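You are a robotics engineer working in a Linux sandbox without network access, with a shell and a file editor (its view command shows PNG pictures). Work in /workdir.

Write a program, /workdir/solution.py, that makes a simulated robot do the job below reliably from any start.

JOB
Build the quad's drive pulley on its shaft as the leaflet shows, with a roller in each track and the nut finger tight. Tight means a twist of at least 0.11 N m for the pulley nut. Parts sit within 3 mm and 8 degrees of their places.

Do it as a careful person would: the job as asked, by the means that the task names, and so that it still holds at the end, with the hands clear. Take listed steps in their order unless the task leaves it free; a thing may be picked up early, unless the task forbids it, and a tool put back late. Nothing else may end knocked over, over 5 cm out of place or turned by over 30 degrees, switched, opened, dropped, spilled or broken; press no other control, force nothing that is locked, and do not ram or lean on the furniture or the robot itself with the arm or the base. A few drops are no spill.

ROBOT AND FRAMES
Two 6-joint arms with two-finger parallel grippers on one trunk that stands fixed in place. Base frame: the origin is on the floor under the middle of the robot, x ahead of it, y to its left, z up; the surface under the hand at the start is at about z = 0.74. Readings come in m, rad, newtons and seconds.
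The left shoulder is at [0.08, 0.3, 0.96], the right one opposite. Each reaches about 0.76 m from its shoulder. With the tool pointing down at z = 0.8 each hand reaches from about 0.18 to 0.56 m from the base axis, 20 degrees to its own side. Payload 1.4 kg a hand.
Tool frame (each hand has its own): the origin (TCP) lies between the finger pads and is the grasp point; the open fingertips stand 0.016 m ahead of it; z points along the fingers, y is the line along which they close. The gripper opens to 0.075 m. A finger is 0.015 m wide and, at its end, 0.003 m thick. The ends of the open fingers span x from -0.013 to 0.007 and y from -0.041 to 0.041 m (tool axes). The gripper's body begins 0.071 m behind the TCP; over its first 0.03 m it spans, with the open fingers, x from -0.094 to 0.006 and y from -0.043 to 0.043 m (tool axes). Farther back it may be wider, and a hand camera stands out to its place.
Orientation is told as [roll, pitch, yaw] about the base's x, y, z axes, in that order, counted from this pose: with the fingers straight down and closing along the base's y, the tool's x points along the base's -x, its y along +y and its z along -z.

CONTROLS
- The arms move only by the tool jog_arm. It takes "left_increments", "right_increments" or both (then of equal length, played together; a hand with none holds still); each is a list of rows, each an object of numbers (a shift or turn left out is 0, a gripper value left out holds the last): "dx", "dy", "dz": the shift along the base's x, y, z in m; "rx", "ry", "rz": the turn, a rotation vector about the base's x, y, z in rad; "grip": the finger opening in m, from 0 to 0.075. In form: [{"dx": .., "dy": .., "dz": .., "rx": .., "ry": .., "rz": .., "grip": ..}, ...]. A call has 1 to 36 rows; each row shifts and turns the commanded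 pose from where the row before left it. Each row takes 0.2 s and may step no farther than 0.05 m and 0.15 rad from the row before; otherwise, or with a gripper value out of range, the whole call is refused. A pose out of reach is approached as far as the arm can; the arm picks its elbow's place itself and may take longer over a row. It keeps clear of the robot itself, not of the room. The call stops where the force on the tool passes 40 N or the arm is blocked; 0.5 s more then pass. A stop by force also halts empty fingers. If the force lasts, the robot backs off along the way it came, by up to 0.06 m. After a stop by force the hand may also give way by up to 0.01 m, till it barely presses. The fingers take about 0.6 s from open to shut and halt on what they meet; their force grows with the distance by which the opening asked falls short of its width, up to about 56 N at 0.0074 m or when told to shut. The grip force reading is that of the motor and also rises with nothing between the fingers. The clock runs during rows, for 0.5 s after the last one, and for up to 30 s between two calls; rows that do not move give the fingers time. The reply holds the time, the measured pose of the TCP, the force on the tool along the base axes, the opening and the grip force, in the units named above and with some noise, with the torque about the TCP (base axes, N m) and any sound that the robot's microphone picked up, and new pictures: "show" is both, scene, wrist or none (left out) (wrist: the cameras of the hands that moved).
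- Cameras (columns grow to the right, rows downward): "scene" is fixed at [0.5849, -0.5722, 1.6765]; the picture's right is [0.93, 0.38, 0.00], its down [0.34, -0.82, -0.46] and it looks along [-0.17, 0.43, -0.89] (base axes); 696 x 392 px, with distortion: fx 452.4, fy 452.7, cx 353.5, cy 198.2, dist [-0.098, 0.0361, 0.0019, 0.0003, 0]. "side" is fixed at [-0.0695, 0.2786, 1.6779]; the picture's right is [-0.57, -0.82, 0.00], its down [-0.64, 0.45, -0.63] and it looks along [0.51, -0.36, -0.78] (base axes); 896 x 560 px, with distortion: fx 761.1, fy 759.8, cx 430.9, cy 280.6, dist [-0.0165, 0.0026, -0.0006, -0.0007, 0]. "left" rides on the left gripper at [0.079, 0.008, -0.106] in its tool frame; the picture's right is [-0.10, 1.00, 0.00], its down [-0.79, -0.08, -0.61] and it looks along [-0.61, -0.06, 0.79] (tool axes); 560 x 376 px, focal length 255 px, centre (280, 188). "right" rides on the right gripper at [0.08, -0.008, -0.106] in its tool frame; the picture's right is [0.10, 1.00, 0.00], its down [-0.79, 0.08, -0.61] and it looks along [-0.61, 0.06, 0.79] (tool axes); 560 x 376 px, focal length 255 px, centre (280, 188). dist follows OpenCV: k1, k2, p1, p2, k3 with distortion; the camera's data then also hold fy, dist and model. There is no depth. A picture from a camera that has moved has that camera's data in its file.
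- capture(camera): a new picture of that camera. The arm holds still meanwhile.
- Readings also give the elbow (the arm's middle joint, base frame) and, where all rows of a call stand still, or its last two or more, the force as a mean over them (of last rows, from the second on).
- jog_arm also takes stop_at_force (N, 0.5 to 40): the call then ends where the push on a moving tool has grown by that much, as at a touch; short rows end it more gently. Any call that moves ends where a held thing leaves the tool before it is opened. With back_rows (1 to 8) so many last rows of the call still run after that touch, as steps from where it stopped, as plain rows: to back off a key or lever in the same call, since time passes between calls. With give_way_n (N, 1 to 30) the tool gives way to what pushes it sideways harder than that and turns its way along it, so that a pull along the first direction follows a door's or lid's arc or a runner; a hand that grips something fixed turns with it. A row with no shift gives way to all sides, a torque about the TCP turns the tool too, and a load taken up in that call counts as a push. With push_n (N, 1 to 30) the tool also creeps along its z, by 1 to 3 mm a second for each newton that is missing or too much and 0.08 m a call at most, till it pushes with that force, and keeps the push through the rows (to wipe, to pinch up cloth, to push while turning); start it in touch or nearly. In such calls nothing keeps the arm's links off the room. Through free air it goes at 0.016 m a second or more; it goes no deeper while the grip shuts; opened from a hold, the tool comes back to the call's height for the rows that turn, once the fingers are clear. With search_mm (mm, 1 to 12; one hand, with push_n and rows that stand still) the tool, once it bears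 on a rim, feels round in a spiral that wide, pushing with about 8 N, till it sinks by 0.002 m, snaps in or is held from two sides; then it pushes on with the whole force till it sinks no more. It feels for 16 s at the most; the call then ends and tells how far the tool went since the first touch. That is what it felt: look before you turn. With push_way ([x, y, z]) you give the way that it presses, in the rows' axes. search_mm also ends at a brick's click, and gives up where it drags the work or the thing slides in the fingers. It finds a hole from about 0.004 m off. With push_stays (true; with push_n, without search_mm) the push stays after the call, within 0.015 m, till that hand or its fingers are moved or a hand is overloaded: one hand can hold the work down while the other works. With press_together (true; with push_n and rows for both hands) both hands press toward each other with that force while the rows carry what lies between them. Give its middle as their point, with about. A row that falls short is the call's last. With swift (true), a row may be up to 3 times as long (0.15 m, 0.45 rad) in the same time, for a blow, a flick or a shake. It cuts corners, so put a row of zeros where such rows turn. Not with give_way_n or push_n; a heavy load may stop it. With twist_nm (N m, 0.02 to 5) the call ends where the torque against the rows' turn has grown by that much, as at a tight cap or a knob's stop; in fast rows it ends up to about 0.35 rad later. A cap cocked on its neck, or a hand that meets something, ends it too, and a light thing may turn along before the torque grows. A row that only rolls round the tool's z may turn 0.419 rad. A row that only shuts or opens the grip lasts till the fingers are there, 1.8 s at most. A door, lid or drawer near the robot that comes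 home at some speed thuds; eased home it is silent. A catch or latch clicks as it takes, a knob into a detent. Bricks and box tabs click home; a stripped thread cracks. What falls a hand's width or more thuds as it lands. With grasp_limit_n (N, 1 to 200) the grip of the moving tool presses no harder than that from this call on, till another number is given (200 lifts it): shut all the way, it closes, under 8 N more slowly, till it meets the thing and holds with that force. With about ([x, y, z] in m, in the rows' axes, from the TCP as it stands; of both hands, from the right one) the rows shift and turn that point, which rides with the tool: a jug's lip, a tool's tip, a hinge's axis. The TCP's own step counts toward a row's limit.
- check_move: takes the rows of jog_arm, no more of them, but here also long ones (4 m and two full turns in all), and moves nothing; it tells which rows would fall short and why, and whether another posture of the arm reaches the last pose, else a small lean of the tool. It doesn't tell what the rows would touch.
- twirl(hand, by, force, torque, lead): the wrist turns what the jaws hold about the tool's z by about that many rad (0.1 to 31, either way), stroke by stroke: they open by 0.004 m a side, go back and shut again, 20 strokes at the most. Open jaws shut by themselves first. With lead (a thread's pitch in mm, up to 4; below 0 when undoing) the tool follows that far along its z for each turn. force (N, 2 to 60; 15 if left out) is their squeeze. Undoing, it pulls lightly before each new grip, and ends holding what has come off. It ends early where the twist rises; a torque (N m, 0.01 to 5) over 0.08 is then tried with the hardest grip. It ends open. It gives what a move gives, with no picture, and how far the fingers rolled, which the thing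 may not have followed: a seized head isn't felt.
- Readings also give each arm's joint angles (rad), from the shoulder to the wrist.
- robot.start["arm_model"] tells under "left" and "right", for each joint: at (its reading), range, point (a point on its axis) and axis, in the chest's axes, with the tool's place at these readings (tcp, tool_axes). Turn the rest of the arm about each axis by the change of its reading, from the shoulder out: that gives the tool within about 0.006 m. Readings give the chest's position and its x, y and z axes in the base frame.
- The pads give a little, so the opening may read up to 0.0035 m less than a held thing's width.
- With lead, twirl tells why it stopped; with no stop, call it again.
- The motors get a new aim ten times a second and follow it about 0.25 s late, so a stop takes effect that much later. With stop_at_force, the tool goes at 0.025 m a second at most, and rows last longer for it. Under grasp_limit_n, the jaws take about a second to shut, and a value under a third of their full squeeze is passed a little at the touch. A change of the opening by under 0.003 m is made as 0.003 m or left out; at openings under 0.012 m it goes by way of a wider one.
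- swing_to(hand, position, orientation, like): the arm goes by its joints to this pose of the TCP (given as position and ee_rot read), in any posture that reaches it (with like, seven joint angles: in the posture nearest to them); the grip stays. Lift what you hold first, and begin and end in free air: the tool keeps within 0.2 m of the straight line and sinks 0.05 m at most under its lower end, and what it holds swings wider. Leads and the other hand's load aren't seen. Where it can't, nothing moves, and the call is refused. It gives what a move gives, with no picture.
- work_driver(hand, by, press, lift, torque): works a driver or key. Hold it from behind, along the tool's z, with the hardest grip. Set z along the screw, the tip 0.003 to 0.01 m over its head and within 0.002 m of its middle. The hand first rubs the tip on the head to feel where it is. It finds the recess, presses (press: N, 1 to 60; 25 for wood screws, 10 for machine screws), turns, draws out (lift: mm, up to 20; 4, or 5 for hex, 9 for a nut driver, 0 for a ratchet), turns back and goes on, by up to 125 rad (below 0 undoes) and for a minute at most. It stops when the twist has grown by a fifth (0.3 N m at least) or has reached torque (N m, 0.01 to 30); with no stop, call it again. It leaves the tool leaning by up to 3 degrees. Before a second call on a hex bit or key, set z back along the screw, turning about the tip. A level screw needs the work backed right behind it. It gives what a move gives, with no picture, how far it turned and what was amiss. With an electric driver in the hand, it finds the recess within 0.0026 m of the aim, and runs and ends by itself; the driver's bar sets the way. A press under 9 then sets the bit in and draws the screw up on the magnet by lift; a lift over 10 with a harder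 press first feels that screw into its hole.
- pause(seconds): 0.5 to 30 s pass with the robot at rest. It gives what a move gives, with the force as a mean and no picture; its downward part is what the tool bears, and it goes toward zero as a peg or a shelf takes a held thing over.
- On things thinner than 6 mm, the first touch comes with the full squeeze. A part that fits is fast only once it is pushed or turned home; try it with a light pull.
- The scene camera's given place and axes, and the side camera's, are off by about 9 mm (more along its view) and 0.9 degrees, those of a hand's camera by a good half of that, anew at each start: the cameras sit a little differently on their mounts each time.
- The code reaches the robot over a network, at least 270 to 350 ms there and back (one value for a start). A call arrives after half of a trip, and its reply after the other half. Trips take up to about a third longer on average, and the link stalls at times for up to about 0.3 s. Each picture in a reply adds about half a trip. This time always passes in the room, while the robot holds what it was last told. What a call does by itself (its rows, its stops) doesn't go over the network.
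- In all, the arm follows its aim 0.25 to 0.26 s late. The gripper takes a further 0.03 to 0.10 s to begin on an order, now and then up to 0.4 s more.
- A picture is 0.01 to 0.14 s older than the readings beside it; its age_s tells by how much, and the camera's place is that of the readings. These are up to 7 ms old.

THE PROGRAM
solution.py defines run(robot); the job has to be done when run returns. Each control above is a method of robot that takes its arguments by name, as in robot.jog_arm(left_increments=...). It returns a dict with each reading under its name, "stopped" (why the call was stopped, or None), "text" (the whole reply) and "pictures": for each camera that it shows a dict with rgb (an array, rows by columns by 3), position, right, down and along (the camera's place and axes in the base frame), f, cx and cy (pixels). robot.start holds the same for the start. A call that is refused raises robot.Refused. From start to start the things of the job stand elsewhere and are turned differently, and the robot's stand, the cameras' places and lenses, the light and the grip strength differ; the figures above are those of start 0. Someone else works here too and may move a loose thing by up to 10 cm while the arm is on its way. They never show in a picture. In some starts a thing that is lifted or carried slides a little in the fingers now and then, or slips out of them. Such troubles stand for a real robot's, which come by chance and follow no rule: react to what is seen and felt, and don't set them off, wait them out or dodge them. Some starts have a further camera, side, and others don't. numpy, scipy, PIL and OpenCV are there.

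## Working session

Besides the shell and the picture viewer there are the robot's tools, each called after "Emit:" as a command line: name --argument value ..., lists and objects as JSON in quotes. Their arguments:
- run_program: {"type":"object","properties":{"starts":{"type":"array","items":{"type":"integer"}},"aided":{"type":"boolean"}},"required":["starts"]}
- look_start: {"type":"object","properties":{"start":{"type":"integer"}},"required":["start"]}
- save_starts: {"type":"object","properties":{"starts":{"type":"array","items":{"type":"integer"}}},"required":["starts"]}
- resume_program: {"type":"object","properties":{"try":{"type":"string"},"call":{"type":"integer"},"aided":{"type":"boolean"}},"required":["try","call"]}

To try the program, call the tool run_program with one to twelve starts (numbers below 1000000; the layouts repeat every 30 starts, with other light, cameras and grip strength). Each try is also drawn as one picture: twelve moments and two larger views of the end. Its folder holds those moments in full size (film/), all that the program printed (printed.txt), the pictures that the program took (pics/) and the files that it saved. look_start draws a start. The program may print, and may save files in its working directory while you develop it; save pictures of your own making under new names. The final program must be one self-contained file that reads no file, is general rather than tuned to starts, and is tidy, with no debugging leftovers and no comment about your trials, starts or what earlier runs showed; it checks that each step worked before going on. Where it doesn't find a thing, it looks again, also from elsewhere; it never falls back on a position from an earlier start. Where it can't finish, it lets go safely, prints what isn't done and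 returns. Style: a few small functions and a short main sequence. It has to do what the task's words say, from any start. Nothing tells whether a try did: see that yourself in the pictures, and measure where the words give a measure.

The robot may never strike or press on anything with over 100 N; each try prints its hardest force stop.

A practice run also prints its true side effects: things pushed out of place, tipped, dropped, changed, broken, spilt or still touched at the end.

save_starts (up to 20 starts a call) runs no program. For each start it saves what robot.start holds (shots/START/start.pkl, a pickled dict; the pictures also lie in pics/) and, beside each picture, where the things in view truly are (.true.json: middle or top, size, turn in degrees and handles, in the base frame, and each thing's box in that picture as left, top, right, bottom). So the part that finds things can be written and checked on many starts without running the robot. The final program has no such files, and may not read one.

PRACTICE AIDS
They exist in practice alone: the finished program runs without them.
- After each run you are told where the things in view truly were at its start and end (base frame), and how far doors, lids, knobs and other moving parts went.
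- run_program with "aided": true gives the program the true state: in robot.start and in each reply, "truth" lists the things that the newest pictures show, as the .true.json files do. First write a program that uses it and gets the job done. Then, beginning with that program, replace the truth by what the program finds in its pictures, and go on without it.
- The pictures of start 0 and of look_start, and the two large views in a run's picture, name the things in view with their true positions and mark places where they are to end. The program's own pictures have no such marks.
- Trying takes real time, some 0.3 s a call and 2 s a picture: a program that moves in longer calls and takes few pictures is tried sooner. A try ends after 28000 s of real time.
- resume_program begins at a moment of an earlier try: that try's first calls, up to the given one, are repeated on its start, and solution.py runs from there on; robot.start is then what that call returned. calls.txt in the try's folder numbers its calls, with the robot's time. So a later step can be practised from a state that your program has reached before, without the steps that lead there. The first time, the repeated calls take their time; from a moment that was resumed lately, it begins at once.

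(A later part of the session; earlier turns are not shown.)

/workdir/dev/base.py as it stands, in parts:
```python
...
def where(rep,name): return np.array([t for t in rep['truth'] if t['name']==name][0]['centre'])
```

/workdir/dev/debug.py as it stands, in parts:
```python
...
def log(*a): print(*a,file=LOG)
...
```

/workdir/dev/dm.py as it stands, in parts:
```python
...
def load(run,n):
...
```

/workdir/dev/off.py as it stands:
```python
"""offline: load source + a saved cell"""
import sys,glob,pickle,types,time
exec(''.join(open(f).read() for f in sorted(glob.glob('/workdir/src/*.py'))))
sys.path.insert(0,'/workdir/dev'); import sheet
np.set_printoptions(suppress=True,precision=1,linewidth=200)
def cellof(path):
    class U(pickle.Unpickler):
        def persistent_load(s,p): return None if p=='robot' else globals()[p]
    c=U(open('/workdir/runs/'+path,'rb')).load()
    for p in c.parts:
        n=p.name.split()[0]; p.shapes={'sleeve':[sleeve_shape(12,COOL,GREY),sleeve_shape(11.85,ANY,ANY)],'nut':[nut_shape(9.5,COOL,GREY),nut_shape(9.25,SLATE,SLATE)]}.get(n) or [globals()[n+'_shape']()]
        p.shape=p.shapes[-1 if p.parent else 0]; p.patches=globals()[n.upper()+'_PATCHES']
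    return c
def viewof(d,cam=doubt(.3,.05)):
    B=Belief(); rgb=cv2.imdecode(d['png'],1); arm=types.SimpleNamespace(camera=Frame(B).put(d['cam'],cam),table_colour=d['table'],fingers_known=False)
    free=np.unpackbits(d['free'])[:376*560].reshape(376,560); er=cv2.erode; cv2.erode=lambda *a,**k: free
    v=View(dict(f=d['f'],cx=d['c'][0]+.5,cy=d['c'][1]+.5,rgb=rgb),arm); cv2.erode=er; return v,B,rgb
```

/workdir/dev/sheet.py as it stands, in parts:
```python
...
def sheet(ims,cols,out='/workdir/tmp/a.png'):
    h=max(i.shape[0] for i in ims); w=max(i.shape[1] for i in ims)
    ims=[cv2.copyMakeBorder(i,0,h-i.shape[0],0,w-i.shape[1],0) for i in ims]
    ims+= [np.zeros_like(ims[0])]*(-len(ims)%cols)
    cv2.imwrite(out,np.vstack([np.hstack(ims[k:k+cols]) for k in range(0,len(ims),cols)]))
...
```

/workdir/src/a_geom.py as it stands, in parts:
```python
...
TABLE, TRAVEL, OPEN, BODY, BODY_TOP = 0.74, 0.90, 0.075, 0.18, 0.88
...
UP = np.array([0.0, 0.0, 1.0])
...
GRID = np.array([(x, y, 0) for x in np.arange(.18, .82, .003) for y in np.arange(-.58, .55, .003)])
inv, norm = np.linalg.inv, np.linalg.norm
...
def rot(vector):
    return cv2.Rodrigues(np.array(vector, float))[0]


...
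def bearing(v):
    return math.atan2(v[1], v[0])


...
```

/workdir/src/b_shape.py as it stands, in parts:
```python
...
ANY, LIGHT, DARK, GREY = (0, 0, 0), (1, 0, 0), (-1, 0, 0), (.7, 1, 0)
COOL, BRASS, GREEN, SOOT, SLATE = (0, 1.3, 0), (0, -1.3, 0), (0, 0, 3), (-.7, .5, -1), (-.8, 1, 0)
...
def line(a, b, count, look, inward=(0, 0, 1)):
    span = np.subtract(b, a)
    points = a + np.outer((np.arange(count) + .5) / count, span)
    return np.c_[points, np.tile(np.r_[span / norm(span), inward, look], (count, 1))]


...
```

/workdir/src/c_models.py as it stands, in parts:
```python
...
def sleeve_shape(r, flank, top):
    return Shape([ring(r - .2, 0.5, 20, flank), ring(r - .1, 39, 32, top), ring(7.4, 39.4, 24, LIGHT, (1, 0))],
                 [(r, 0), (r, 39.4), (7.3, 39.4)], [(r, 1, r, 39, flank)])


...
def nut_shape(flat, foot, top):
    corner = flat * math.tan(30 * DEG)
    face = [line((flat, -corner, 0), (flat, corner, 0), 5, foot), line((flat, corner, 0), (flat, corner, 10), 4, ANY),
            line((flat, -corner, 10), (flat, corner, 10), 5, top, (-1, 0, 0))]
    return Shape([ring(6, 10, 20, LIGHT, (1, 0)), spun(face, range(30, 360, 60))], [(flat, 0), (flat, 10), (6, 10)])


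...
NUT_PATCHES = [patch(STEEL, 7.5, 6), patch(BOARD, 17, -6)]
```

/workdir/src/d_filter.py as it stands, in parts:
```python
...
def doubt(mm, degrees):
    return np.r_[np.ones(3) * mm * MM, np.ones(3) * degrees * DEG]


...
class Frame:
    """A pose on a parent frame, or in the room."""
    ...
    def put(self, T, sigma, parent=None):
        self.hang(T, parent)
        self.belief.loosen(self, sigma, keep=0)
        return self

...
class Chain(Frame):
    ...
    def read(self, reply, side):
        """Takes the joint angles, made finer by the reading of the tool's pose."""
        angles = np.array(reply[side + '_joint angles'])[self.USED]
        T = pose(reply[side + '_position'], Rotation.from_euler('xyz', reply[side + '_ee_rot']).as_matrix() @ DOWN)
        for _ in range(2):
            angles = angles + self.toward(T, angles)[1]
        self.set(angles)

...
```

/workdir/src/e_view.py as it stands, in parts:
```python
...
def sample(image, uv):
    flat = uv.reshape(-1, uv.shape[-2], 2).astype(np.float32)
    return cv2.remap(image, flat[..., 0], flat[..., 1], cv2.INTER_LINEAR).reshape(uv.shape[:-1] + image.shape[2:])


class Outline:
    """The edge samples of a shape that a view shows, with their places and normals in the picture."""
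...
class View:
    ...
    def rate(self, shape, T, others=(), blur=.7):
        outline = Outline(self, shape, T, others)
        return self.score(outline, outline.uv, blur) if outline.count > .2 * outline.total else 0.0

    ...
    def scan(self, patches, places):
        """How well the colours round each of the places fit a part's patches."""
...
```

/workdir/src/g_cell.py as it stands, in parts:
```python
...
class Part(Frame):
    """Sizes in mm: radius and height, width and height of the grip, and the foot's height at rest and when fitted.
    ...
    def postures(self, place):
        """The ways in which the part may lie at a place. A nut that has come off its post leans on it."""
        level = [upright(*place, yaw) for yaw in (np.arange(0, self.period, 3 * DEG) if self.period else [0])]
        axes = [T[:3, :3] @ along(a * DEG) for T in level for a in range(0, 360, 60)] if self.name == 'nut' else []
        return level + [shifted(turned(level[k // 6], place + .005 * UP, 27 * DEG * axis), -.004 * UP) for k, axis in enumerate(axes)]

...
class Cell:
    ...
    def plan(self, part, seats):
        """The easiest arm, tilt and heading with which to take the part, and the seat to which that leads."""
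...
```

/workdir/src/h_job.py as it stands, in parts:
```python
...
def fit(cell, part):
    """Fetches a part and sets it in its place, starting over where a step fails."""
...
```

View /workdir/tmp/a.png

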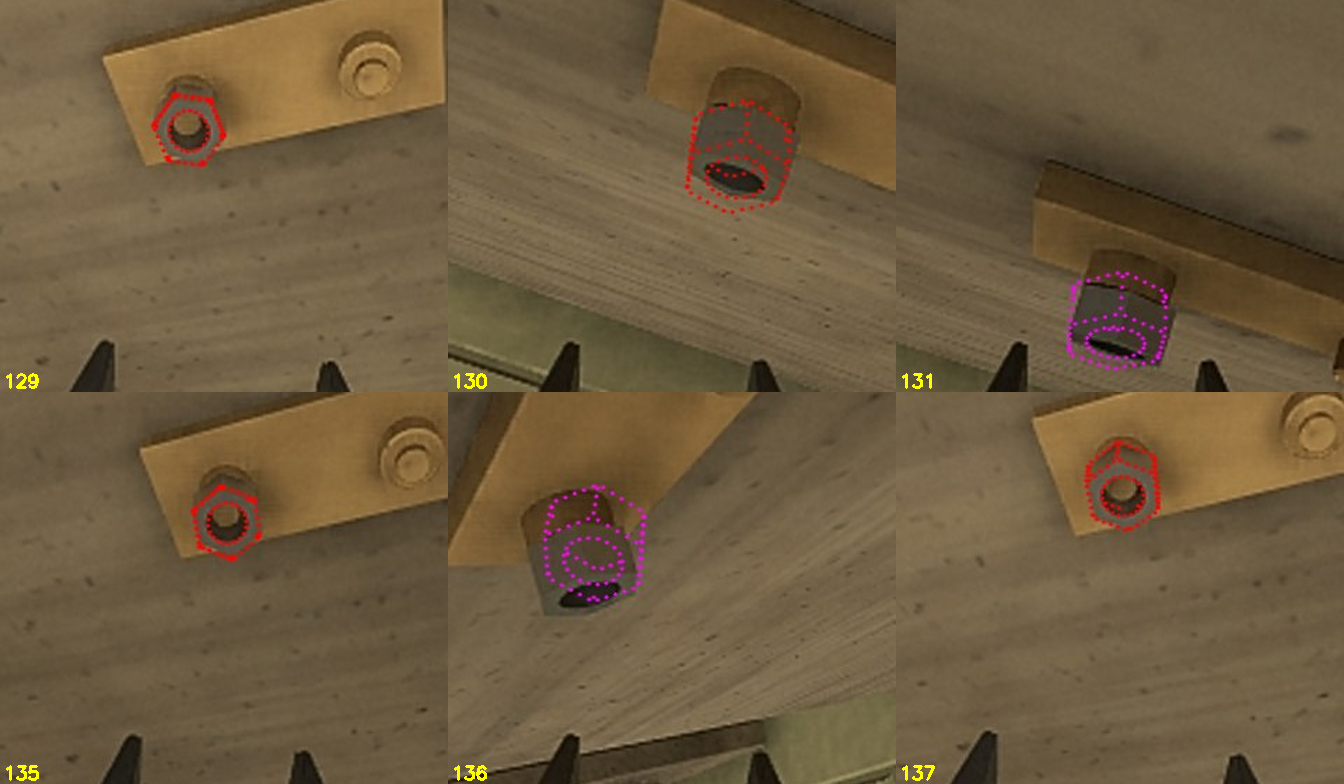

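```bash
cd /workdir && cat > tmp/n2.py <<'E'
exec(open('/workdir/dev/off.py').read())
slides = np.array(list(itertools.product(np.arange(-9, 9.1, .75), repeat=2)))[:, None]
def per(v,o,uv):
    looks = o.looks / (norm(o.looks, axis=1)[:, None] + 1e-9)
    across = sum(sample(v.slopes[.7][k], uv) * o.normals[:, k:k + 1].astype(np.float32) for k in (0, 1))
    return np.where(o.looks.any(1),np.einsum('...nc,nc->...n', across, looks),norm(across,axis=-1)-.05)
def variants(v,shape,T):
    o=Outline(v,shape,T); s=per(v,o,o.uv+slides)
    d=norm(o.uv[:,None]-o.uv,axis=2); w=1/np.exp(-.5*(d/1.5)**2).sum(1)
    return s.mean(1).max(), (s@w/w.sum()).max(), (s@w).max()/50, ((s-.05)@w).max()/50
items=[]
for s in (2,9,20,24):
    for k in range(4): items.append((f'037_{s}_{k}',pickle.load(open(f'runs/037_start{s}/nut{k}.pkl','rb')),True))
for run in sorted(glob.glob('runs/038*')+glob.glob('runs/041*')+glob.glob('runs/036*')):
    for l in open(run+'/log.txt'):
        if '/inspect: ' in l and 'nut' in l.split(':')[1]:
            n=int(l.split()[0][1:])
            try: items.append((run[5:]+f'_{n}',pickle.load(open(f'{run}/d{n:03d}.pkl','rb')),False))
            except Exception as e: pass
for name,d,old in items:
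    v,B,rgb=viewof(d)
    nut=Part(B,'nut',[nut_shape(9.5,COOL,GREY)],NUT_PATCHES,(11,10),(19,6.5),16,106,60,True)
    places=GRID+UP*(TABLE+.016); places=places[norm(places[:,:2]-d['T'][:2,3],axis=1)<.1]
    if old: places=places[norm(places[:,:2]-d['T'][:2,3],axis=1)>.013]
    else: places=places[norm(places[:,:2]-d['T'][:2,3],axis=1)<.02]
    sc=v.scan(nut.patches,places); p=places[sc.argmax()]
    P=nut.postures(p); S=np.array([variants(v,nut.shape,T) for T in P]); lv=S[:20].max(0); ln=S[20:].max(0)
    n=[o for o in d['truth'] if 'nut' in o['name']]
    print(name,'tilt',n[0]['tilt'] if n else None,f'{sc.max():.2f}',' | '.join(f'{a:.2f} {b:.2f} {b/a:.2f}' for a,b in zip(lv,ln)))
E
python tmp/n2.py
```

```text
037_2_0 tilt 26 0.63 0.32 0.45 1.39 | 0.31 0.44 1.42 | 0.26 0.39 1.48 | 0.22 0.34 1.57
037_2_1 tilt 26 0.60 0.26 0.39 1.51 | 0.27 0.39 1.45 | 0.33 0.51 1.56 | 0.27 0.44 1.67
037_2_2 tilt 26 0.34 0.07 0.12 1.65 | 0.07 0.09 1.30 | 0.08 0.10 1.18 | 0.02 0.04 1.92
037_2_3 tilt 26 0.50 0.26 0.35 1.33 | 0.24 0.34 1.42 | 0.24 0.30 1.23 | 0.19 0.25 1.33
037_9_0 tilt 30 0.64 0.26 0.40 1.50 | 0.25 0.39 1.57 | 0.20 0.33 1.63 | 0.16 0.29 1.78
037_9_1 tilt 30 0.62 0.24 0.40 1.66 | 0.23 0.40 1.71 | 0.28 0.50 1.78 | 0.22 0.43 1.98
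037_9_2 tilt 30 0.41 0.06 0.11 1.73 | 0.06 0.09 1.44 | 0.07 0.10 1.46 | 0.01 0.04 3.60
037_9_3 tilt 30 0.55 0.23 0.30 1.28 | 0.22 0.29 1.32 | 0.25 0.32 1.25 | 0.19 0.26 1.35
037_20_0 tilt 30 0.65 0.25 0.39 1.59 | 0.25 0.38 1.51 | 0.21 0.30 1.47 | 0.16 0.26 1.60
037_20_1 tilt 30 0.59 0.21 0.39 1.85 | 0.21 0.37 1.76 | 0.26 0.45 1.73 | 0.20 0.39 1.96
037_20_2 tilt 30 0.55 0.26 0.45 1.70 | 0.28 0.50 1.76 | 0.31 0.51 1.61 | 0.26 0.46 1.76
037_20_3 tilt 30 0.48 0.23 0.27 1.15 | 0.22 0.28 1.26 | 0.25 0.29 1.12 | 0.20 0.23 1.19
037_24_0 tilt 22 0.56 0.30 0.38 1.29 | 0.31 0.37 1.17 | 0.27 0.32 1.19 | 0.22 0.27 1.22
037_24_1 tilt 22 0.49 0.28 0.42 1.53 | 0.29 0.40 1.36 | 0.35 0.50 1.41 | 0.29 0.44 1.48
037_24_2 tilt 22 0.34 0.07 0.12 1.75 | 0.08 0.11 1.38 | 0.07 0.08 1.12 | 0.03 0.04 1.70
037_24_3 tilt 22 0.41 0.22 0.33 1.54 | 0.21 0.31 1.48 | 0.24 0.31 1.27 | 0.18 0.26 1.39
038_start30_133 tilt 0 0.57 0.32 0.33 1.03 | 0.33 0.38 1.16 | 0.28 0.25 0.91 | 0.23 0.22 0.93
038_start30_139 tilt 0 0.54 0.36 0.36 0.99 | 0.35 0.39 1.11 | 0.29 0.26 0.92 | 0.25 0.23 0.93
038_start31_134 tilt 0 0.67 0.36 0.27 0.74 | 0.35 0.32 0.91 | 0.26 0.21 0.80 | 0.23 0.18 0.78
038_start31_149 tilt 49 0.43 0.15 0.17 1.14 | 0.14 0.20 1.44 | 0.11 0.14 1.27 | 0.07 0.11 1.50
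038_start32_128 tilt 29 0.60 0.26 0.38 1.44 | 0.26 0.38 1.45 | 0.20 0.30 1.50 | 0.16 0.26 1.62
038_start39_135 tilt 30 0.64 0.25 0.35 1.42 | 0.24 0.36 1.48 | 0.19 0.30 1.55 | 0.15 0.26 1.68
038_start39_136 tilt 30 0.61 0.27 0.39 1.45 | 0.26 0.38 1.46 | 0.21 0.32 1.53 | 0.17 0.28 1.64
038_start39_148 tilt 42 0.53 0.22 0.35 1.56 | 0.22 0.33 1.54 | 0.18 0.27 1.52 | 0.14 0.23 1.67
038_start39_150 tilt 42 0.61 0.20 0.31 1.51 | 0.19 0.30 1.56 | 0.16 0.26 1.60 | 0.12 0.22 1.80
038_start39_152 tilt 42 0.68 0.21 0.31 1.46 | 0.21 0.31 1.48 | 0.17 0.26 1.51 | 0.13 0.22 1.67
038_start54_134 tilt 22 0.56 0.29 0.36 1.25 | 0.30 0.36 1.19 | 0.22 0.27 1.22 | 0.18 0.23 1.25
041_start31_129 tilt 0 0.66 0.36 0.28 0.78 | 0.36 0.33 0.93 | 0.28 0.23 0.80 | 0.24 0.19 0.79
041_start33_131 tilt 25 0.63 0.26 0.33 1.27 | 0.26 0.33 1.28 | 0.21 0.28 1.35 | 0.17 0.24 1.43
041_start34_132 tilt 0 0.72 0.32 0.28 0.89 | 0.30 0.31 1.03 | 0.22 0.19 0.88 | 0.18 0.16 0.88
041_start36_129 tilt 0 0.61 0.31 0.32 1.05 | 0.30 0.34 1.12 | 0.24 0.21 0.87 | 0.20 0.18 0.89
041_start36_135 tilt 0 0.60 0.31 0.32 1.02 | 0.31 0.33 1.09 | 0.24 0.22 0.92 | 0.20 0.19 0.93
041_start36_137 tilt 0 0.56 0.34 0.32 0.93 | 0.34 0.35 1.02 | 0.29 0.24 0.83 | 0.24 0.20 0.82
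041_start39_133 tilt 30 0.61 0.26 0.37 1.40 | 0.26 0.37 1.42 | 0.21 0.31 1.49 | 0.17 0.27 1.59
041_start41_129 tilt 0 0.68 0.36 0.27 0.76 | 0.35 0.32 0.91 | 0.26 0.21 0.78 | 0.23 0.17 0.76
041_start42_129 tilt 30 0.61 0.24 0.38 1.59 | 0.24 0.38 1.58 | 0.20 0.32 1.59 | 0.16 0.27 1.75
041_start44_139 tilt 0 0.67 0.35 0.31 0.90 | 0.36 0.37 1.03 | 0.32 0.26 0.81 | 0.27 0.22 0.81
041_start45_127 tilt 0 0.63 0.34 0.34 0.98 | 0.34 0.37 1.08 | 0.29 0.25 0.88 | 0.24 0.22 0.89
041_start46_136 tilt 0 0.64 0.38 0.30 0.81 | 0.37 0.34 0.93 | 0.31 0.24 0.77 | 0.27 0.20 0.75
041_start47_135 tilt 0 0.59 0.38 0.28 0.74 | 0.38 0.35 0.93 | 0.32 0.25 0.78 | 0.28 0.21 0.76
041_start50_135 tilt 30 0.70 0.21 0.35 1.64 | 0.22 0.34 1.52 | 0.18 0.27 1.54 | 0.14 0.23 1.69
```

```bash
cd /workdir && grep -l -i "slipped" runs/*/log.txt; grep -i -B9 -A3 "TROUBLE.*slipped" runs/041_start46/log.txt | cut -c1-230; python - <<'E'
import glob,re,collections
C=collections.Counter()
for run in sorted(glob.glob('/workdir/runs/038*')+glob.glob('/workdir/runs/041*')):
    k=0
    for l in open(run+'/log.txt'):
        if l.startswith('PLAN'): k=0; name=l.split()[1]; plan=l.strip()
        if re.match(r'  v\d+ c\d+ \w+/take: ',l):
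            no='(NO)' in l.split('|')[-1]; C[name,k,no]+=1
            if no and k: print(run[-11:],k,plan,l.split('|')[-1].strip()[:100])
            k+=1
for k in sorted(C): print(k,C[k],end='; ')
E
```

```text
runs/041_start46/log.txt
  v90 c389 build/take: sha 0.17[511.4 -18.2] | sle 0.30 | sli 0.20 y-118.0 err[13.0 -18.1 0.2] t0 y-26.0 | rol 0.73 [462.4 -191.7 747.0] l0.1 y2.0 err[7.4 -16.7 -1.0] t90 y0.0
390 549s r take/travel d[-1.2 2.0 -33.3] lag[-1.2 1.1 0.9 0.1 0.1 0.0] Fz1 Tz0.05 g29.7/0 
  v91 c391 build/take: sha 0.20[511.4 -18.1] | fin 0.23 | sle 0.24 | rol 0.59 [462.3 -191.6 747.3] l0.1 y1.4 err[7.3 -16.6 -0.7] t90 y0.0
392 552s r take/travel d[0.5 -0.7 -12.3] lag[-0.6 0.4 -1.6 0.0 0.4 0.1] Fz2 Tz0.08 g29.7/0 
  v92 c393 build/take: sha 0.17[511.4 -18.1] | fin 0.22 | rol 0.64 [462.3 -191.6 747.3] l0.1 y1.3 err[7.3 -16.7 -0.7] t90 y0.0
394 554s r take/settle d[1.1 -0.6 -1.7] lag[-0.5 -0.0 -0.8 -0.3 0.3 -0.0] Fz1 Tz0.00 g29.7/0 
395 557s r build/take d[0.0 0.0 0.0] lag[1.0 0.5 -0.6 0.0 -0.2 -0.1] Fz0 Tz0.03 g13.3/10 
396 558s r take/settle d[-0.0 -0.0 25.1] lag[-2.9 -0.5 -5.2 -0.2 0.5 0.0] Fz-4 Tz0.08 g13.3/10 roll[-52.1 -173.5 27.1] 0.5 
  v93 c397 take/watch: sha 0.19[511.4 -18.1] | fin 0.23 | sle 0.28 | rol 0.54 [-51.9 -173.8 26.7] l0.6 y1.4 err[6.5 -16.9 -0.4] t89 y-5.0
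TROUBLE the roller has slipped out bring/travel
399 563s r build/free_hands d[0.0 0.0 0.0] lag[3.7 1.8 1.0 -0.2 -0.3 0.1] Fz0 Tz0.00 g11.9/0 roll[-48.1 -172.1 141.2] 0.5 
400 564s r build/free_hands d[-0.1 -0.0 30.0] lag[1.0 0.1 -2.1 -0.1 0.3 -0.0] Fz-2 Tz0.00 g11.9/0 
401 566s r inspect/travel d[-29.2 -17.7 -32.4]rz14 lag[-0.6 -0.5 4.9 0.4 -0.5 -0.3] Fz-1 Tz-0.09 g11.9/0 
038_start30 1 PLAN nut [420.8 -462.5 752.8] right [20.0 -2.8 58.5] v135 c595 build/take: nut(NO) 0.03 [420.0 -461.2 754.8] l30.1 y-3.3 err[-0.2 -7.1 -1.9] t0 y-90.0
038_start30 2 PLAN nut [420.8 -462.5 752.8] right [20.0 -2.8 58.5] v136 c597 build/take: nut(NO) 0.00 [420.0 -461.2 754.8] l30.1 y-3.3 err[-0.2 -7.1 -1.9] t0 y-90.0
038_start44 2 PLAN sleeve [680.7 -120.2 740.0] right [50.0 31.2 14.4] v30 c164 build/take: sle(NO) 0.02 [679.3 -120.6 740.1] l0.1 err[-2.7 -3.6 0.1] t0
038_start44 1 PLAN sleeve [679.2 -121.6 740.0] right [50.0 46.1 14.5] v35 c185 build/take: sle(NO) 0.02 [679.7 -121.4 739.8] l0.1 err[-2.3 -3.5 -0.2] t0
038_start44 2 PLAN sleeve [679.2 -121.6 740.0] right [50.0 46.1 14.5] v36 c187 build/take: sle(NO) 0.01 [679.7 -121.4 739.8] l0.1 err[-2.3 -3.5 -0.2] t0
038_start44 2 PLAN sleeve [679.1 -124.5 740.0] right [45.0 30.8 14.6] v42 c209 build/take: sle(NO) 0.12 [679.5 -124.6 739.9] l0.1 err[-2.4 -5.6 -0.1] t0
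041_start36 1 PLAN nut [465.6 -466.7 752.6] right [25.0 6.3 58.9] v131 c553 build/take: nut(NO) 0.02 [464.7 -466.1 755.2] l25.7 y5.9 err[-5.3 -13.2 -1.3] t0 y-83.0
041_start36 2 PLAN nut [465.6 -466.7 752.6] right [25.0 6.3 58.9] v132 c555 build/take: nut(NO) 0.05 [464.7 -466.1 755.2] l25.7 y5.9 err[-5.3 -13.2 -1.3] t0 y-83.0
041_start44 1 PLAN sleeve [667.4 -44.6 740.0] left [55.0 -29.6 -45.5] v27 c101 build/take: sle(NO) -0.01 [667.1 -46.8 740.6] l0.1 err[-3.9 -6.8 0.6] t0
041_start44 2 PLAN sleeve [667.4 -44.6 740.0] left [55.0 -29.6 -45.5] sle(NO) 0.01 [666.8 -47.3 740.6] l0.1 err[-4.2 -7.3 0.6] t0
041_start46 2 PLAN sleeve [634.0 308.6 740.0] left [30.0 0.9 -31.9] v24 c86 build/take: sle(NO) 0.11 [635.5 308.4 740.4] l0.4 err[26.7 -21.6 0.4] t0
('finned', 0, False) 20; ('finned', 0, True) 2; ('finned', 1, False) 20; ('finned', 2, False) 20; ('nut', 0, False) 20; ('nut', 0, True) 3; ('nut', 1, False) 18; ('nut', 1, True) 2; ('nut', 2, False) 18; ('nut', 2, True) 2; ('ramp', 0, False) 17; ('ramp', 0, True) 2; ('ramp', 1, False) 17; ('ramp', 2, False) 17; ('roller', 0, False) 115; ('roller', 1, False) 115; ('roller', 2, False) 115; ('sleeve', 0, False) 22; ('sleeve', 0, True) 4; ('sleeve', 1, False) 20; ('sleeve', 1, True) 2; ('sleeve', 2, False) 17; ('sleeve', 2, True) 5; ('sliding', 0, False) 19; ('sliding', 1, False) 19; ('sliding', 2, False) 19; ('washer', 0, False) 17; ('washer', 1, False) 17; ('washer', 2, False) 17; 
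```

```bash
cd /workdir && cat > tmp/s2.py <<'E'
exec(open('/workdir/dev/off.py').read())
ims=[]
for run in sorted(glob.glob('runs/038*')+glob.glob('runs/041*')):
    k=0
    for l in open(run+'/log.txt'):
        if l.startswith('PLAN'): k=0; plan=l.strip()
        if '/take: ' in l and l.startswith('  v'):
            k+=1
            if 'sleeve' not in plan: continue
            n=int(l.split()[0][1:]); d=pickle.load(open(f'{run}/d{n:03d}.pkl','rb')); out=[]
            for sh in (sleeve_shape(12,COOL,GREY),sleeve_shape(11.85,ANY,ANY)):
                v,B,rgb=viewof(d); b=Frame(B,sh).put(d['T'],doubt((1.5,1.5,1.5),.3)); ok=v.fit([b]); h=bearing(d['cam'][:3,2])
                out.append(f"{int(bool(ok))} {v.rate(sh,b.T):.2f} {rot(-UP*h)@(b.place-d['T'][:3,3])*1000}")
                if 'NO' in l.split('|')[-1] and k>1:
                    im=cv2.resize(np.ascontiguousarray(rgb[60:240,200:340,::-1]),None,fx=2,fy=2,interpolation=cv2.INTER_CUBIC)
                    for p in Outline(v,sh,b.T).uv: cv2.circle(im,tuple((((p-(200,60)+.5)*2-.5)*16).astype(int)),13,(0,0,255),-1,cv2.LINE_AA,4)
                    ims.append(im)
            if k>1: print(run[5:],n,k,plan.split('[')[2][:3],*out,sep=' | ')
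sheet.sheet(ims[:12],6)
E
python tmp/s2.py
```

```text
038_start30 | 23 | 2 | 30. | 1 0.32 [-0.9 -0.   0.8] | 1 0.37 [-0.3  0.2 -0.1]
038_start30 | 24 | 3 | 30. | 1 0.31 [-0.3  0.2  0.2] | 1 0.37 [-1.7  0.5  0.8]
038_start31 | 24 | 2 | 30. | 1 0.29 [ 0.2 -0.  -0.1] | 1 0.39 [-0.2 -0.   0.2]
038_start31 | 25 | 3 | 30. | 1 0.27 [-0.4 -0.2  0.4] | 1 0.37 [-0.8 -0.   0.4]
038_start32 | 22 | 2 | 30. | 1 0.34 [-0.3  0.   0.3] | 1 0.40 [-1.   0.1  0.4]
038_start32 | 23 | 3 | 30. | 1 0.29 [-1.2 -0.   1.1] | 1 0.40 [-1.2  0.   0.3]
038_start39 | 23 | 2 | 30. | 1 0.24 [ 0.5 -0.1 -0.3] | 1 0.45 [ 0.4  0.1 -0.4]
038_start39 | 24 | 3 | 30. | 1 0.16 [-0.1 -0.1  0.7] | 1 0.44 [-0.4 -0.3 -0.3]
038_start44 | 29 | 2 | 50. | 1 0.16 [ 0.  -0.2  0.1] | 1 0.30 [-2.7  0.5  0.5]
038_start44 | 30 | 3 | 50. | 0 0.02 [0. 0. 0.] | 1 0.25 [-0.9  0.9  1.3]
038_start44 | 35 | 2 | 50. | 0 0.02 [0. 0. 0.] | 1 0.27 [-2.5  1.6  1.1]
038_start44 | 36 | 3 | 50. | 0 0.01 [0. 0. 0.] | 1 0.34 [-1.4  2.2  2.3]
038_start44 | 41 | 2 | 45. | 1 0.15 [-0.4  0.1  0.2] | 1 0.30 [-1.7  0.5  0.3]
038_start44 | 42 | 3 | 45. | 0 0.12 [0. 0. 0.] | 1 0.32 [-1.9  0.6  0.4]
038_start45 | 35 | 2 | 35. | 1 0.18 [-0.1  0.3  0.4] | 1 0.46 [-0.1  0.1 -0.1]
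038_start45 | 36 | 3 | 35. | 1 0.15 [-0.9  0.8  1.1] | 1 0.43 [-0.5  0.5 -0.1]
038_start50 | 22 | 2 | 30. | 1 0.34 [ 0.5 -0.  -0. ] | 1 0.43 [-0.3 -0.1  0.1]
038_start50 | 23 | 3 | 30. | 1 0.29 [-0.3 -0.   0.5] | 1 0.41 [-0.6 -0.2  0.1]
038_start54 | 22 | 2 | 30. | 1 0.25 [ 0.9 -0.1 -0.6] | 1 0.38 [ 0.6 -0.1 -0.5]
038_start54 | 23 | 3 | 30. | 1 0.21 [ 1.  -0.3 -0.4] | 1 0.34 [ 0.7 -0.1 -0.4]
041_start31 | 23 | 2 | 30. | 1 0.29 [ 0.5  0.  -0.2] | 1 0.38 [-0.3 -0.   0.2]
041_start31 | 24 | 3 | 30. | 1 0.26 [ 0.5 -0.1 -0.2] | 1 0.35 [-0.2 -0.  -0. ]
041_start33 | 25 | 2 | 25. | 1 0.35 [-0.1  0.   0.1] | 1 0.43 [-0.5  0.   0.4]
041_start33 | 26 | 3 | 25. | 1 0.33 [ 0.2 -0.1 -0.2] | 1 0.43 [ 0.  -0.2 -0.1]
041_start34 | 22 | 2 | 30. | 1 0.35 [-0.5 -0.1  0.4] | 1 0.47 [-0.8 -0.1  0.2]
041_start34 | 23 | 3 | 30. | 1 0.26 [-0.9 -0.7  0.7] | 1 0.43 [-0.7 -0.4 -0.5]
041_start36 | 23 | 2 | 30. | 1 0.21 [ 0.6 -0.4 -0.1] | 1 0.40 [ 0.4  0.2 -0.2]
041_start36 | 24 | 3 | 30. | 1 0.19 [ 0.2 -0.3  0.5] | 1 0.41 [ 0.2  0.4 -0.3]
041_start39 | 25 | 2 | 30. | 1 0.23 [ 0.4  0.  -0.3] | 1 0.46 [ 0.   0.1 -0.1]
041_start39 | 26 | 3 | 30. | 1 0.17 [ 0.7 -0.  -0.4] | 1 0.48 [-0. -0.  0.]
041_start41 | 23 | 2 | 30. | 1 0.37 [ 0.5 -0.  -0.3] | 1 0.47 [-0.2  0.1 -0.1]
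041_start41 | 24 | 3 | 30. | 1 0.26 [-1.  -0.2  0.6] | 1 0.39 [-0.1 -0.4 -0.6]
041_start42 | 23 | 2 | 30. | 1 0.29 [ 1.  -0.2 -0.5] | 1 0.42 [-0.1 -0.   0. ]
041_start42 | 24 | 3 | 30. | 1 0.22 [ 0.9 -0.1 -0.4] | 1 0.42 [-0.4  0.1 -0. ]
041_start44 | 27 | 2 | 55. | 0 -0.01 [0. 0. 0.] | 1 0.30 [-1.9  2.1 -0.3]
041_start44 | 28 | 3 | 55. | 0 0.01 [0. 0. 0.] | 1 0.52 [-2.8  1.2  1.2]
041_start45 | 23 | 2 | 30. | 1 0.29 [ 1.3  0.  -0.7] | 1 0.40 [-0. -0.  0.]
041_start45 | 24 | 3 | 30. | 1 0.20 [ 1.5 -0.5 -0.6] | 1 0.38 [-0.1 -0.7  0.2]
041_start46 | 23 | 2 | 30. | 1 0.21 [-0.1  0.   0. ] | 1 0.49 [0.  0.1 0.2]
041_start46 | 24 | 3 | 30. | 0 0.11 [0. 0. 0.] | 1 0.50 [ 0.4  0.3 -0.1]
041_start47 | 23 | 2 | 30. | 1 0.33 [ 0.3  0.  -0.1] | 1 0.44 [ 0.2  0.1 -0.3]
041_start47 | 24 | 3 | 30. | 1 0.23 [-0.1  0.2  0.7] | 1 0.38 [ 0.2 -0.2 -0.5]
041_start50 | 23 | 2 | 30. | 1 0.37 [ 1.1  0.1 -0.4] | 1 0.44 [-0.2  0.1  0. ]
041_start50 | 24 | 3 | 30. | 1 0.33 [-0.9 -0.1  0.9] | 1 0.42 [-0.5 -0.   0.1]
```

View /workdir/tmp/a.png

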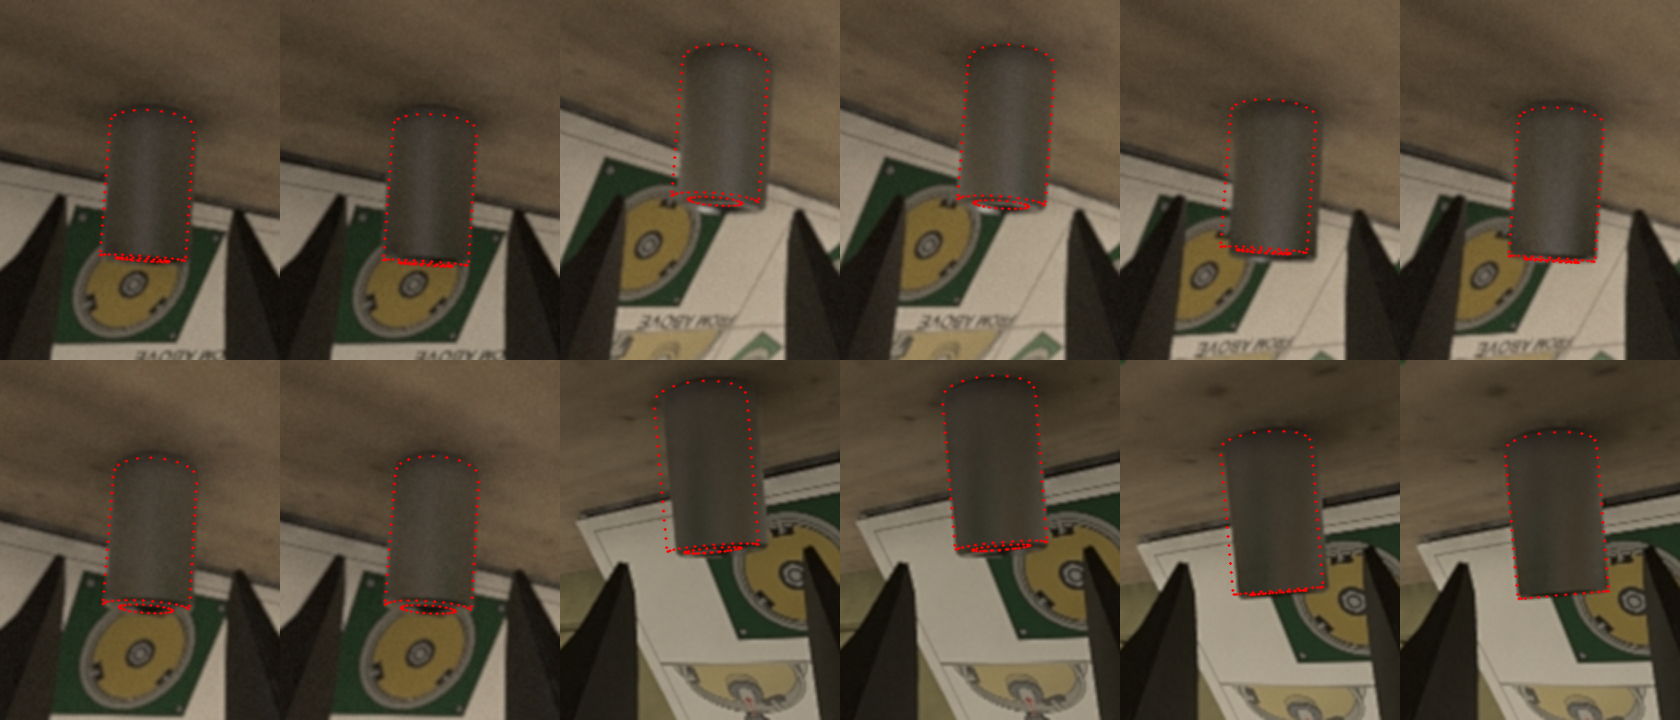

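```bash
cd /workdir && cat > tmp/s3.py <<'E'
exec(open('/workdir/dev/off.py').read())
for name,shs,ks in (('nut',(nut_shape(9.5,COOL,GREY),nut_shape(9.25,SLATE,SLATE)),(2,3)),('sleeve',(sleeve_shape(12,COOL,GREY),sleeve_shape(11.85,ANY,ANY)),(1,))):
  for run in sorted(glob.glob('runs/038*')+glob.glob('runs/041*')):
    k=0; line=[]
    for l in open(run+'/log.txt'):
        if l.startswith('PLAN'): k=0; plan=l.strip()
        if '/take: ' in l and l.startswith('  v'):
            k+=1
            if name not in plan or k not in ks: continue
            n=int(l.split()[0][1:]); d=pickle.load(open(f'{run}/d{n:03d}.pkl','rb')); out=[]
            for sh in shs:
                v,B,rgb=viewof(d); b=Frame(B,sh).put(d['T'],doubt(1.5 if k>1 else 3,.3)); ok=v.fit([b]); h=bearing(d['cam'][:3,2])
                out.append(f"{int(bool(ok))} {v.rate(sh,b.T):.2f} {norm(b.place-d['T'][:3,3])*1000:.1f}")
            line.append(f'v{n} '+' / '.join(out))
    if line: print(name,run[5:],*line[:4],sep=' | ')
E
python tmp/s3.py
```

```text
nut | 038_start30 | v135 0 0.03 0.0 / 1 0.19 2.0 | v136 0 0.00 0.0 / 0 0.04 0.0 | v141 1 0.24 0.2 / 1 0.36 0.5 | v142 1 0.25 0.6 / 1 0.36 0.8
nut | 038_start31 | v136 1 0.30 0.1 / 1 0.38 0.8 | v137 1 0.32 0.3 / 1 0.39 1.0 | v151 1 0.18 0.4 / 0 0.04 0.0 | v152 1 0.16 0.8 / 0 0.04 0.0
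nut | 038_start32 | v130 1 0.41 0.2 / 1 0.42 1.8 | v131 1 0.45 0.1 / 1 0.35 1.5
nut | 038_start39 | v138 1 0.25 0.4 / 1 0.31 2.0 | v139 1 0.25 0.1 / 1 0.32 1.5
nut | 038_start54 | v136 1 0.47 0.2 / 1 0.44 1.0 | v137 1 0.45 0.5 / 1 0.34 1.7
nut | 041_start31 | v131 1 0.32 1.0 / 1 0.37 0.8 | v132 1 0.31 0.4 / 1 0.34 0.2
nut | 041_start33 | v133 1 0.46 0.5 / 1 0.41 1.5 | v134 1 0.47 0.2 / 1 0.37 1.8
nut | 041_start34 | v134 1 0.24 0.3 / 1 0.39 1.1 | v135 1 0.21 0.2 / 1 0.38 1.7
nut | 041_start36 | v131 0 0.02 0.0 / 0 0.09 0.0 | v132 0 0.05 0.0 / 0 0.09 0.0 | v139 1 0.21 0.4 / 1 0.33 0.9 | v140 1 0.22 0.5 / 1 0.33 0.9
nut | 041_start39 | v135 1 0.25 0.6 / 1 0.35 2.3 | v136 1 0.27 0.3 / 1 0.29 1.4
nut | 041_start41 | v131 1 0.24 0.3 / 1 0.45 1.2 | v132 1 0.21 0.4 / 1 0.39 1.0
nut | 041_start42 | v131 1 0.48 0.2 / 1 0.44 1.6 | v132 1 0.51 0.3 / 1 0.40 1.7
nut | 041_start44 | v141 1 0.24 0.2 / 1 0.36 0.8 | v142 1 0.27 0.2 / 1 0.37 1.3
nut | 041_start45 | v129 1 0.21 0.3 / 1 0.36 1.1 | v130 1 0.29 0.0 / 1 0.39 1.3
nut | 041_start46 | v138 1 0.24 0.4 / 1 0.36 0.5 | v139 1 0.25 0.6 / 1 0.36 0.7
nut | 041_start47 | v137 1 0.33 0.1 / 1 0.43 0.9 | v138 1 0.33 0.3 / 1 0.42 0.8
nut | 041_start50 | v137 1 0.37 0.4 / 1 0.37 1.2 | v138 1 0.36 0.2 / 1 0.31 1.7Traceback (most recent call last):
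  File "/workdir/tmp/s3.py", line 12, in <module>
    v,B,rgb=viewof(d); b=Frame(B,sh).put(d['T'],doubt(1.5 if k>1 else 3,.3)); ok=v.fit([b]); h=bearing(d['cam'][:3,2])
                                                                                 ~~~~~^^^^^
  File "<string>", line 555, in fit
  File "<string>", line 555, in <lambda>
  File "<string>", line 439, in __init__
  File "<string>", line 141, in edges
TypeError: 'list' object is not callable
```

```bash
cd /workdir && sed -i 's/line=\[\]/ln=[]/; s/line.append/ln.append/; s/if line:/if ln:/; s/\*line\[/*ln[/; s/,(2,3)),/,(1,)),/' tmp/s3.py && python tmp/s3.py
```

```text
nut | 038_start30 | v134 1 0.16 2.3 / 1 0.22 0.6 | v140 1 0.29 0.2 / 1 0.34 0.1
nut | 038_start31 | v135 1 0.33 0.4 / 1 0.34 0.8 | v150 1 0.20 1.1 / 0 0.04 0.0
nut | 038_start32 | v129 1 0.43 1.1 / 1 0.45 3.1
nut | 038_start39 | v137 1 0.25 2.2 / 1 0.37 3.7 | v149 0 0.02 0.0 / 0 0.05 0.0 | v151 0 0.08 0.0 / 0 0.09 0.0
nut | 038_start54 | v135 1 0.46 1.0 / 1 0.47 2.8
nut | 041_start31 | v130 1 0.36 1.3 / 1 0.36 0.6
nut | 041_start33 | v132 1 0.40 0.2 / 1 0.41 2.3
nut | 041_start34 | v133 1 0.29 0.2 / 1 0.34 2.2
nut | 041_start36 | v130 1 0.16 1.7 / 1 0.22 0.7 | v136 0 0.00 0.0 / 0 0.04 0.0 | v138 1 0.29 0.2 / 1 0.34 0.5
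nut | 041_start39 | v134 1 0.27 1.8 / 1 0.38 2.0
nut | 041_start41 | v130 1 0.33 0.5 / 1 0.44 2.2
nut | 041_start42 | v130 1 0.39 0.9 / 1 0.43 2.2
nut | 041_start44 | v140 1 0.31 0.9 / 1 0.34 1.5
nut | 041_start45 | v128 1 0.31 0.3 / 1 0.34 1.2
nut | 041_start46 | v137 1 0.37 0.3 / 1 0.36 1.2
nut | 041_start47 | v136 1 0.35 0.6 / 1 0.39 1.5
nut | 041_start50 | v136 1 0.48 0.8 / 1 0.43 2.4
sleeve | 038_start30 | v22 1 0.43 0.8 / 1 0.45 0.2
sleeve | 038_start31 | v23 1 0.34 1.6 / 1 0.38 0.1
sleeve | 038_start32 | v21 1 0.43 0.2 / 1 0.47 0.8
sleeve | 038_start39 | v22 1 0.39 1.3 / 1 0.45 1.2
sleeve | 038_start44 | v28 1 0.22 1.0 / 1 0.34 3.1 | v34 1 0.21 0.6 / 1 0.40 2.3 | v40 1 0.31 0.8 / 1 0.40 0.4
sleeve | 038_start45 | v23 0 -0.01 0.0 / 0 -0.01 0.0 | v34 1 0.36 2.1 / 1 0.45 0.3
sleeve | 038_start50 | v21 1 0.42 3.2 / 1 0.46 0.6
sleeve | 038_start54 | v21 1 0.33 2.0 / 1 0.42 1.9
sleeve | 041_start31 | v22 1 0.33 0.7 / 1 0.37 0.4
sleeve | 041_start33 | v22 0 0.00 0.0 / 0 0.00 0.0 | v24 1 0.42 0.2 / 1 0.47 0.3
sleeve | 041_start34 | v21 1 0.45 0.5 / 1 0.48 0.3
sleeve | 041_start36 | v22 1 0.30 1.4 / 1 0.38 0.5
sleeve | 041_start39 | v24 1 0.37 1.4 / 1 0.44 0.7
sleeve | 041_start41 | v22 1 0.41 0.2 / 1 0.48 0.3
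sleeve | 041_start42 | v22 1 0.36 1.0 / 1 0.41 0.6
sleeve | 041_start44 | v22 0 0.02 0.0 / 0 0.04 0.0 | v24 0 0.01 0.0 / 0 0.01 0.0 | v26 1 0.16 1.3 / 1 0.32 2.0
sleeve | 041_start45 | v22 1 0.32 1.8 / 1 0.41 0.8
sleeve | 041_start46 | v22 1 0.30 0.5 / 1 0.47 0.5
sleeve | 041_start47 | v22 1 0.41 1.8 / 1 0.44 0.8
sleeve | 041_start50 | v22 1 0.44 1.9 / 1 0.48 0.3
```

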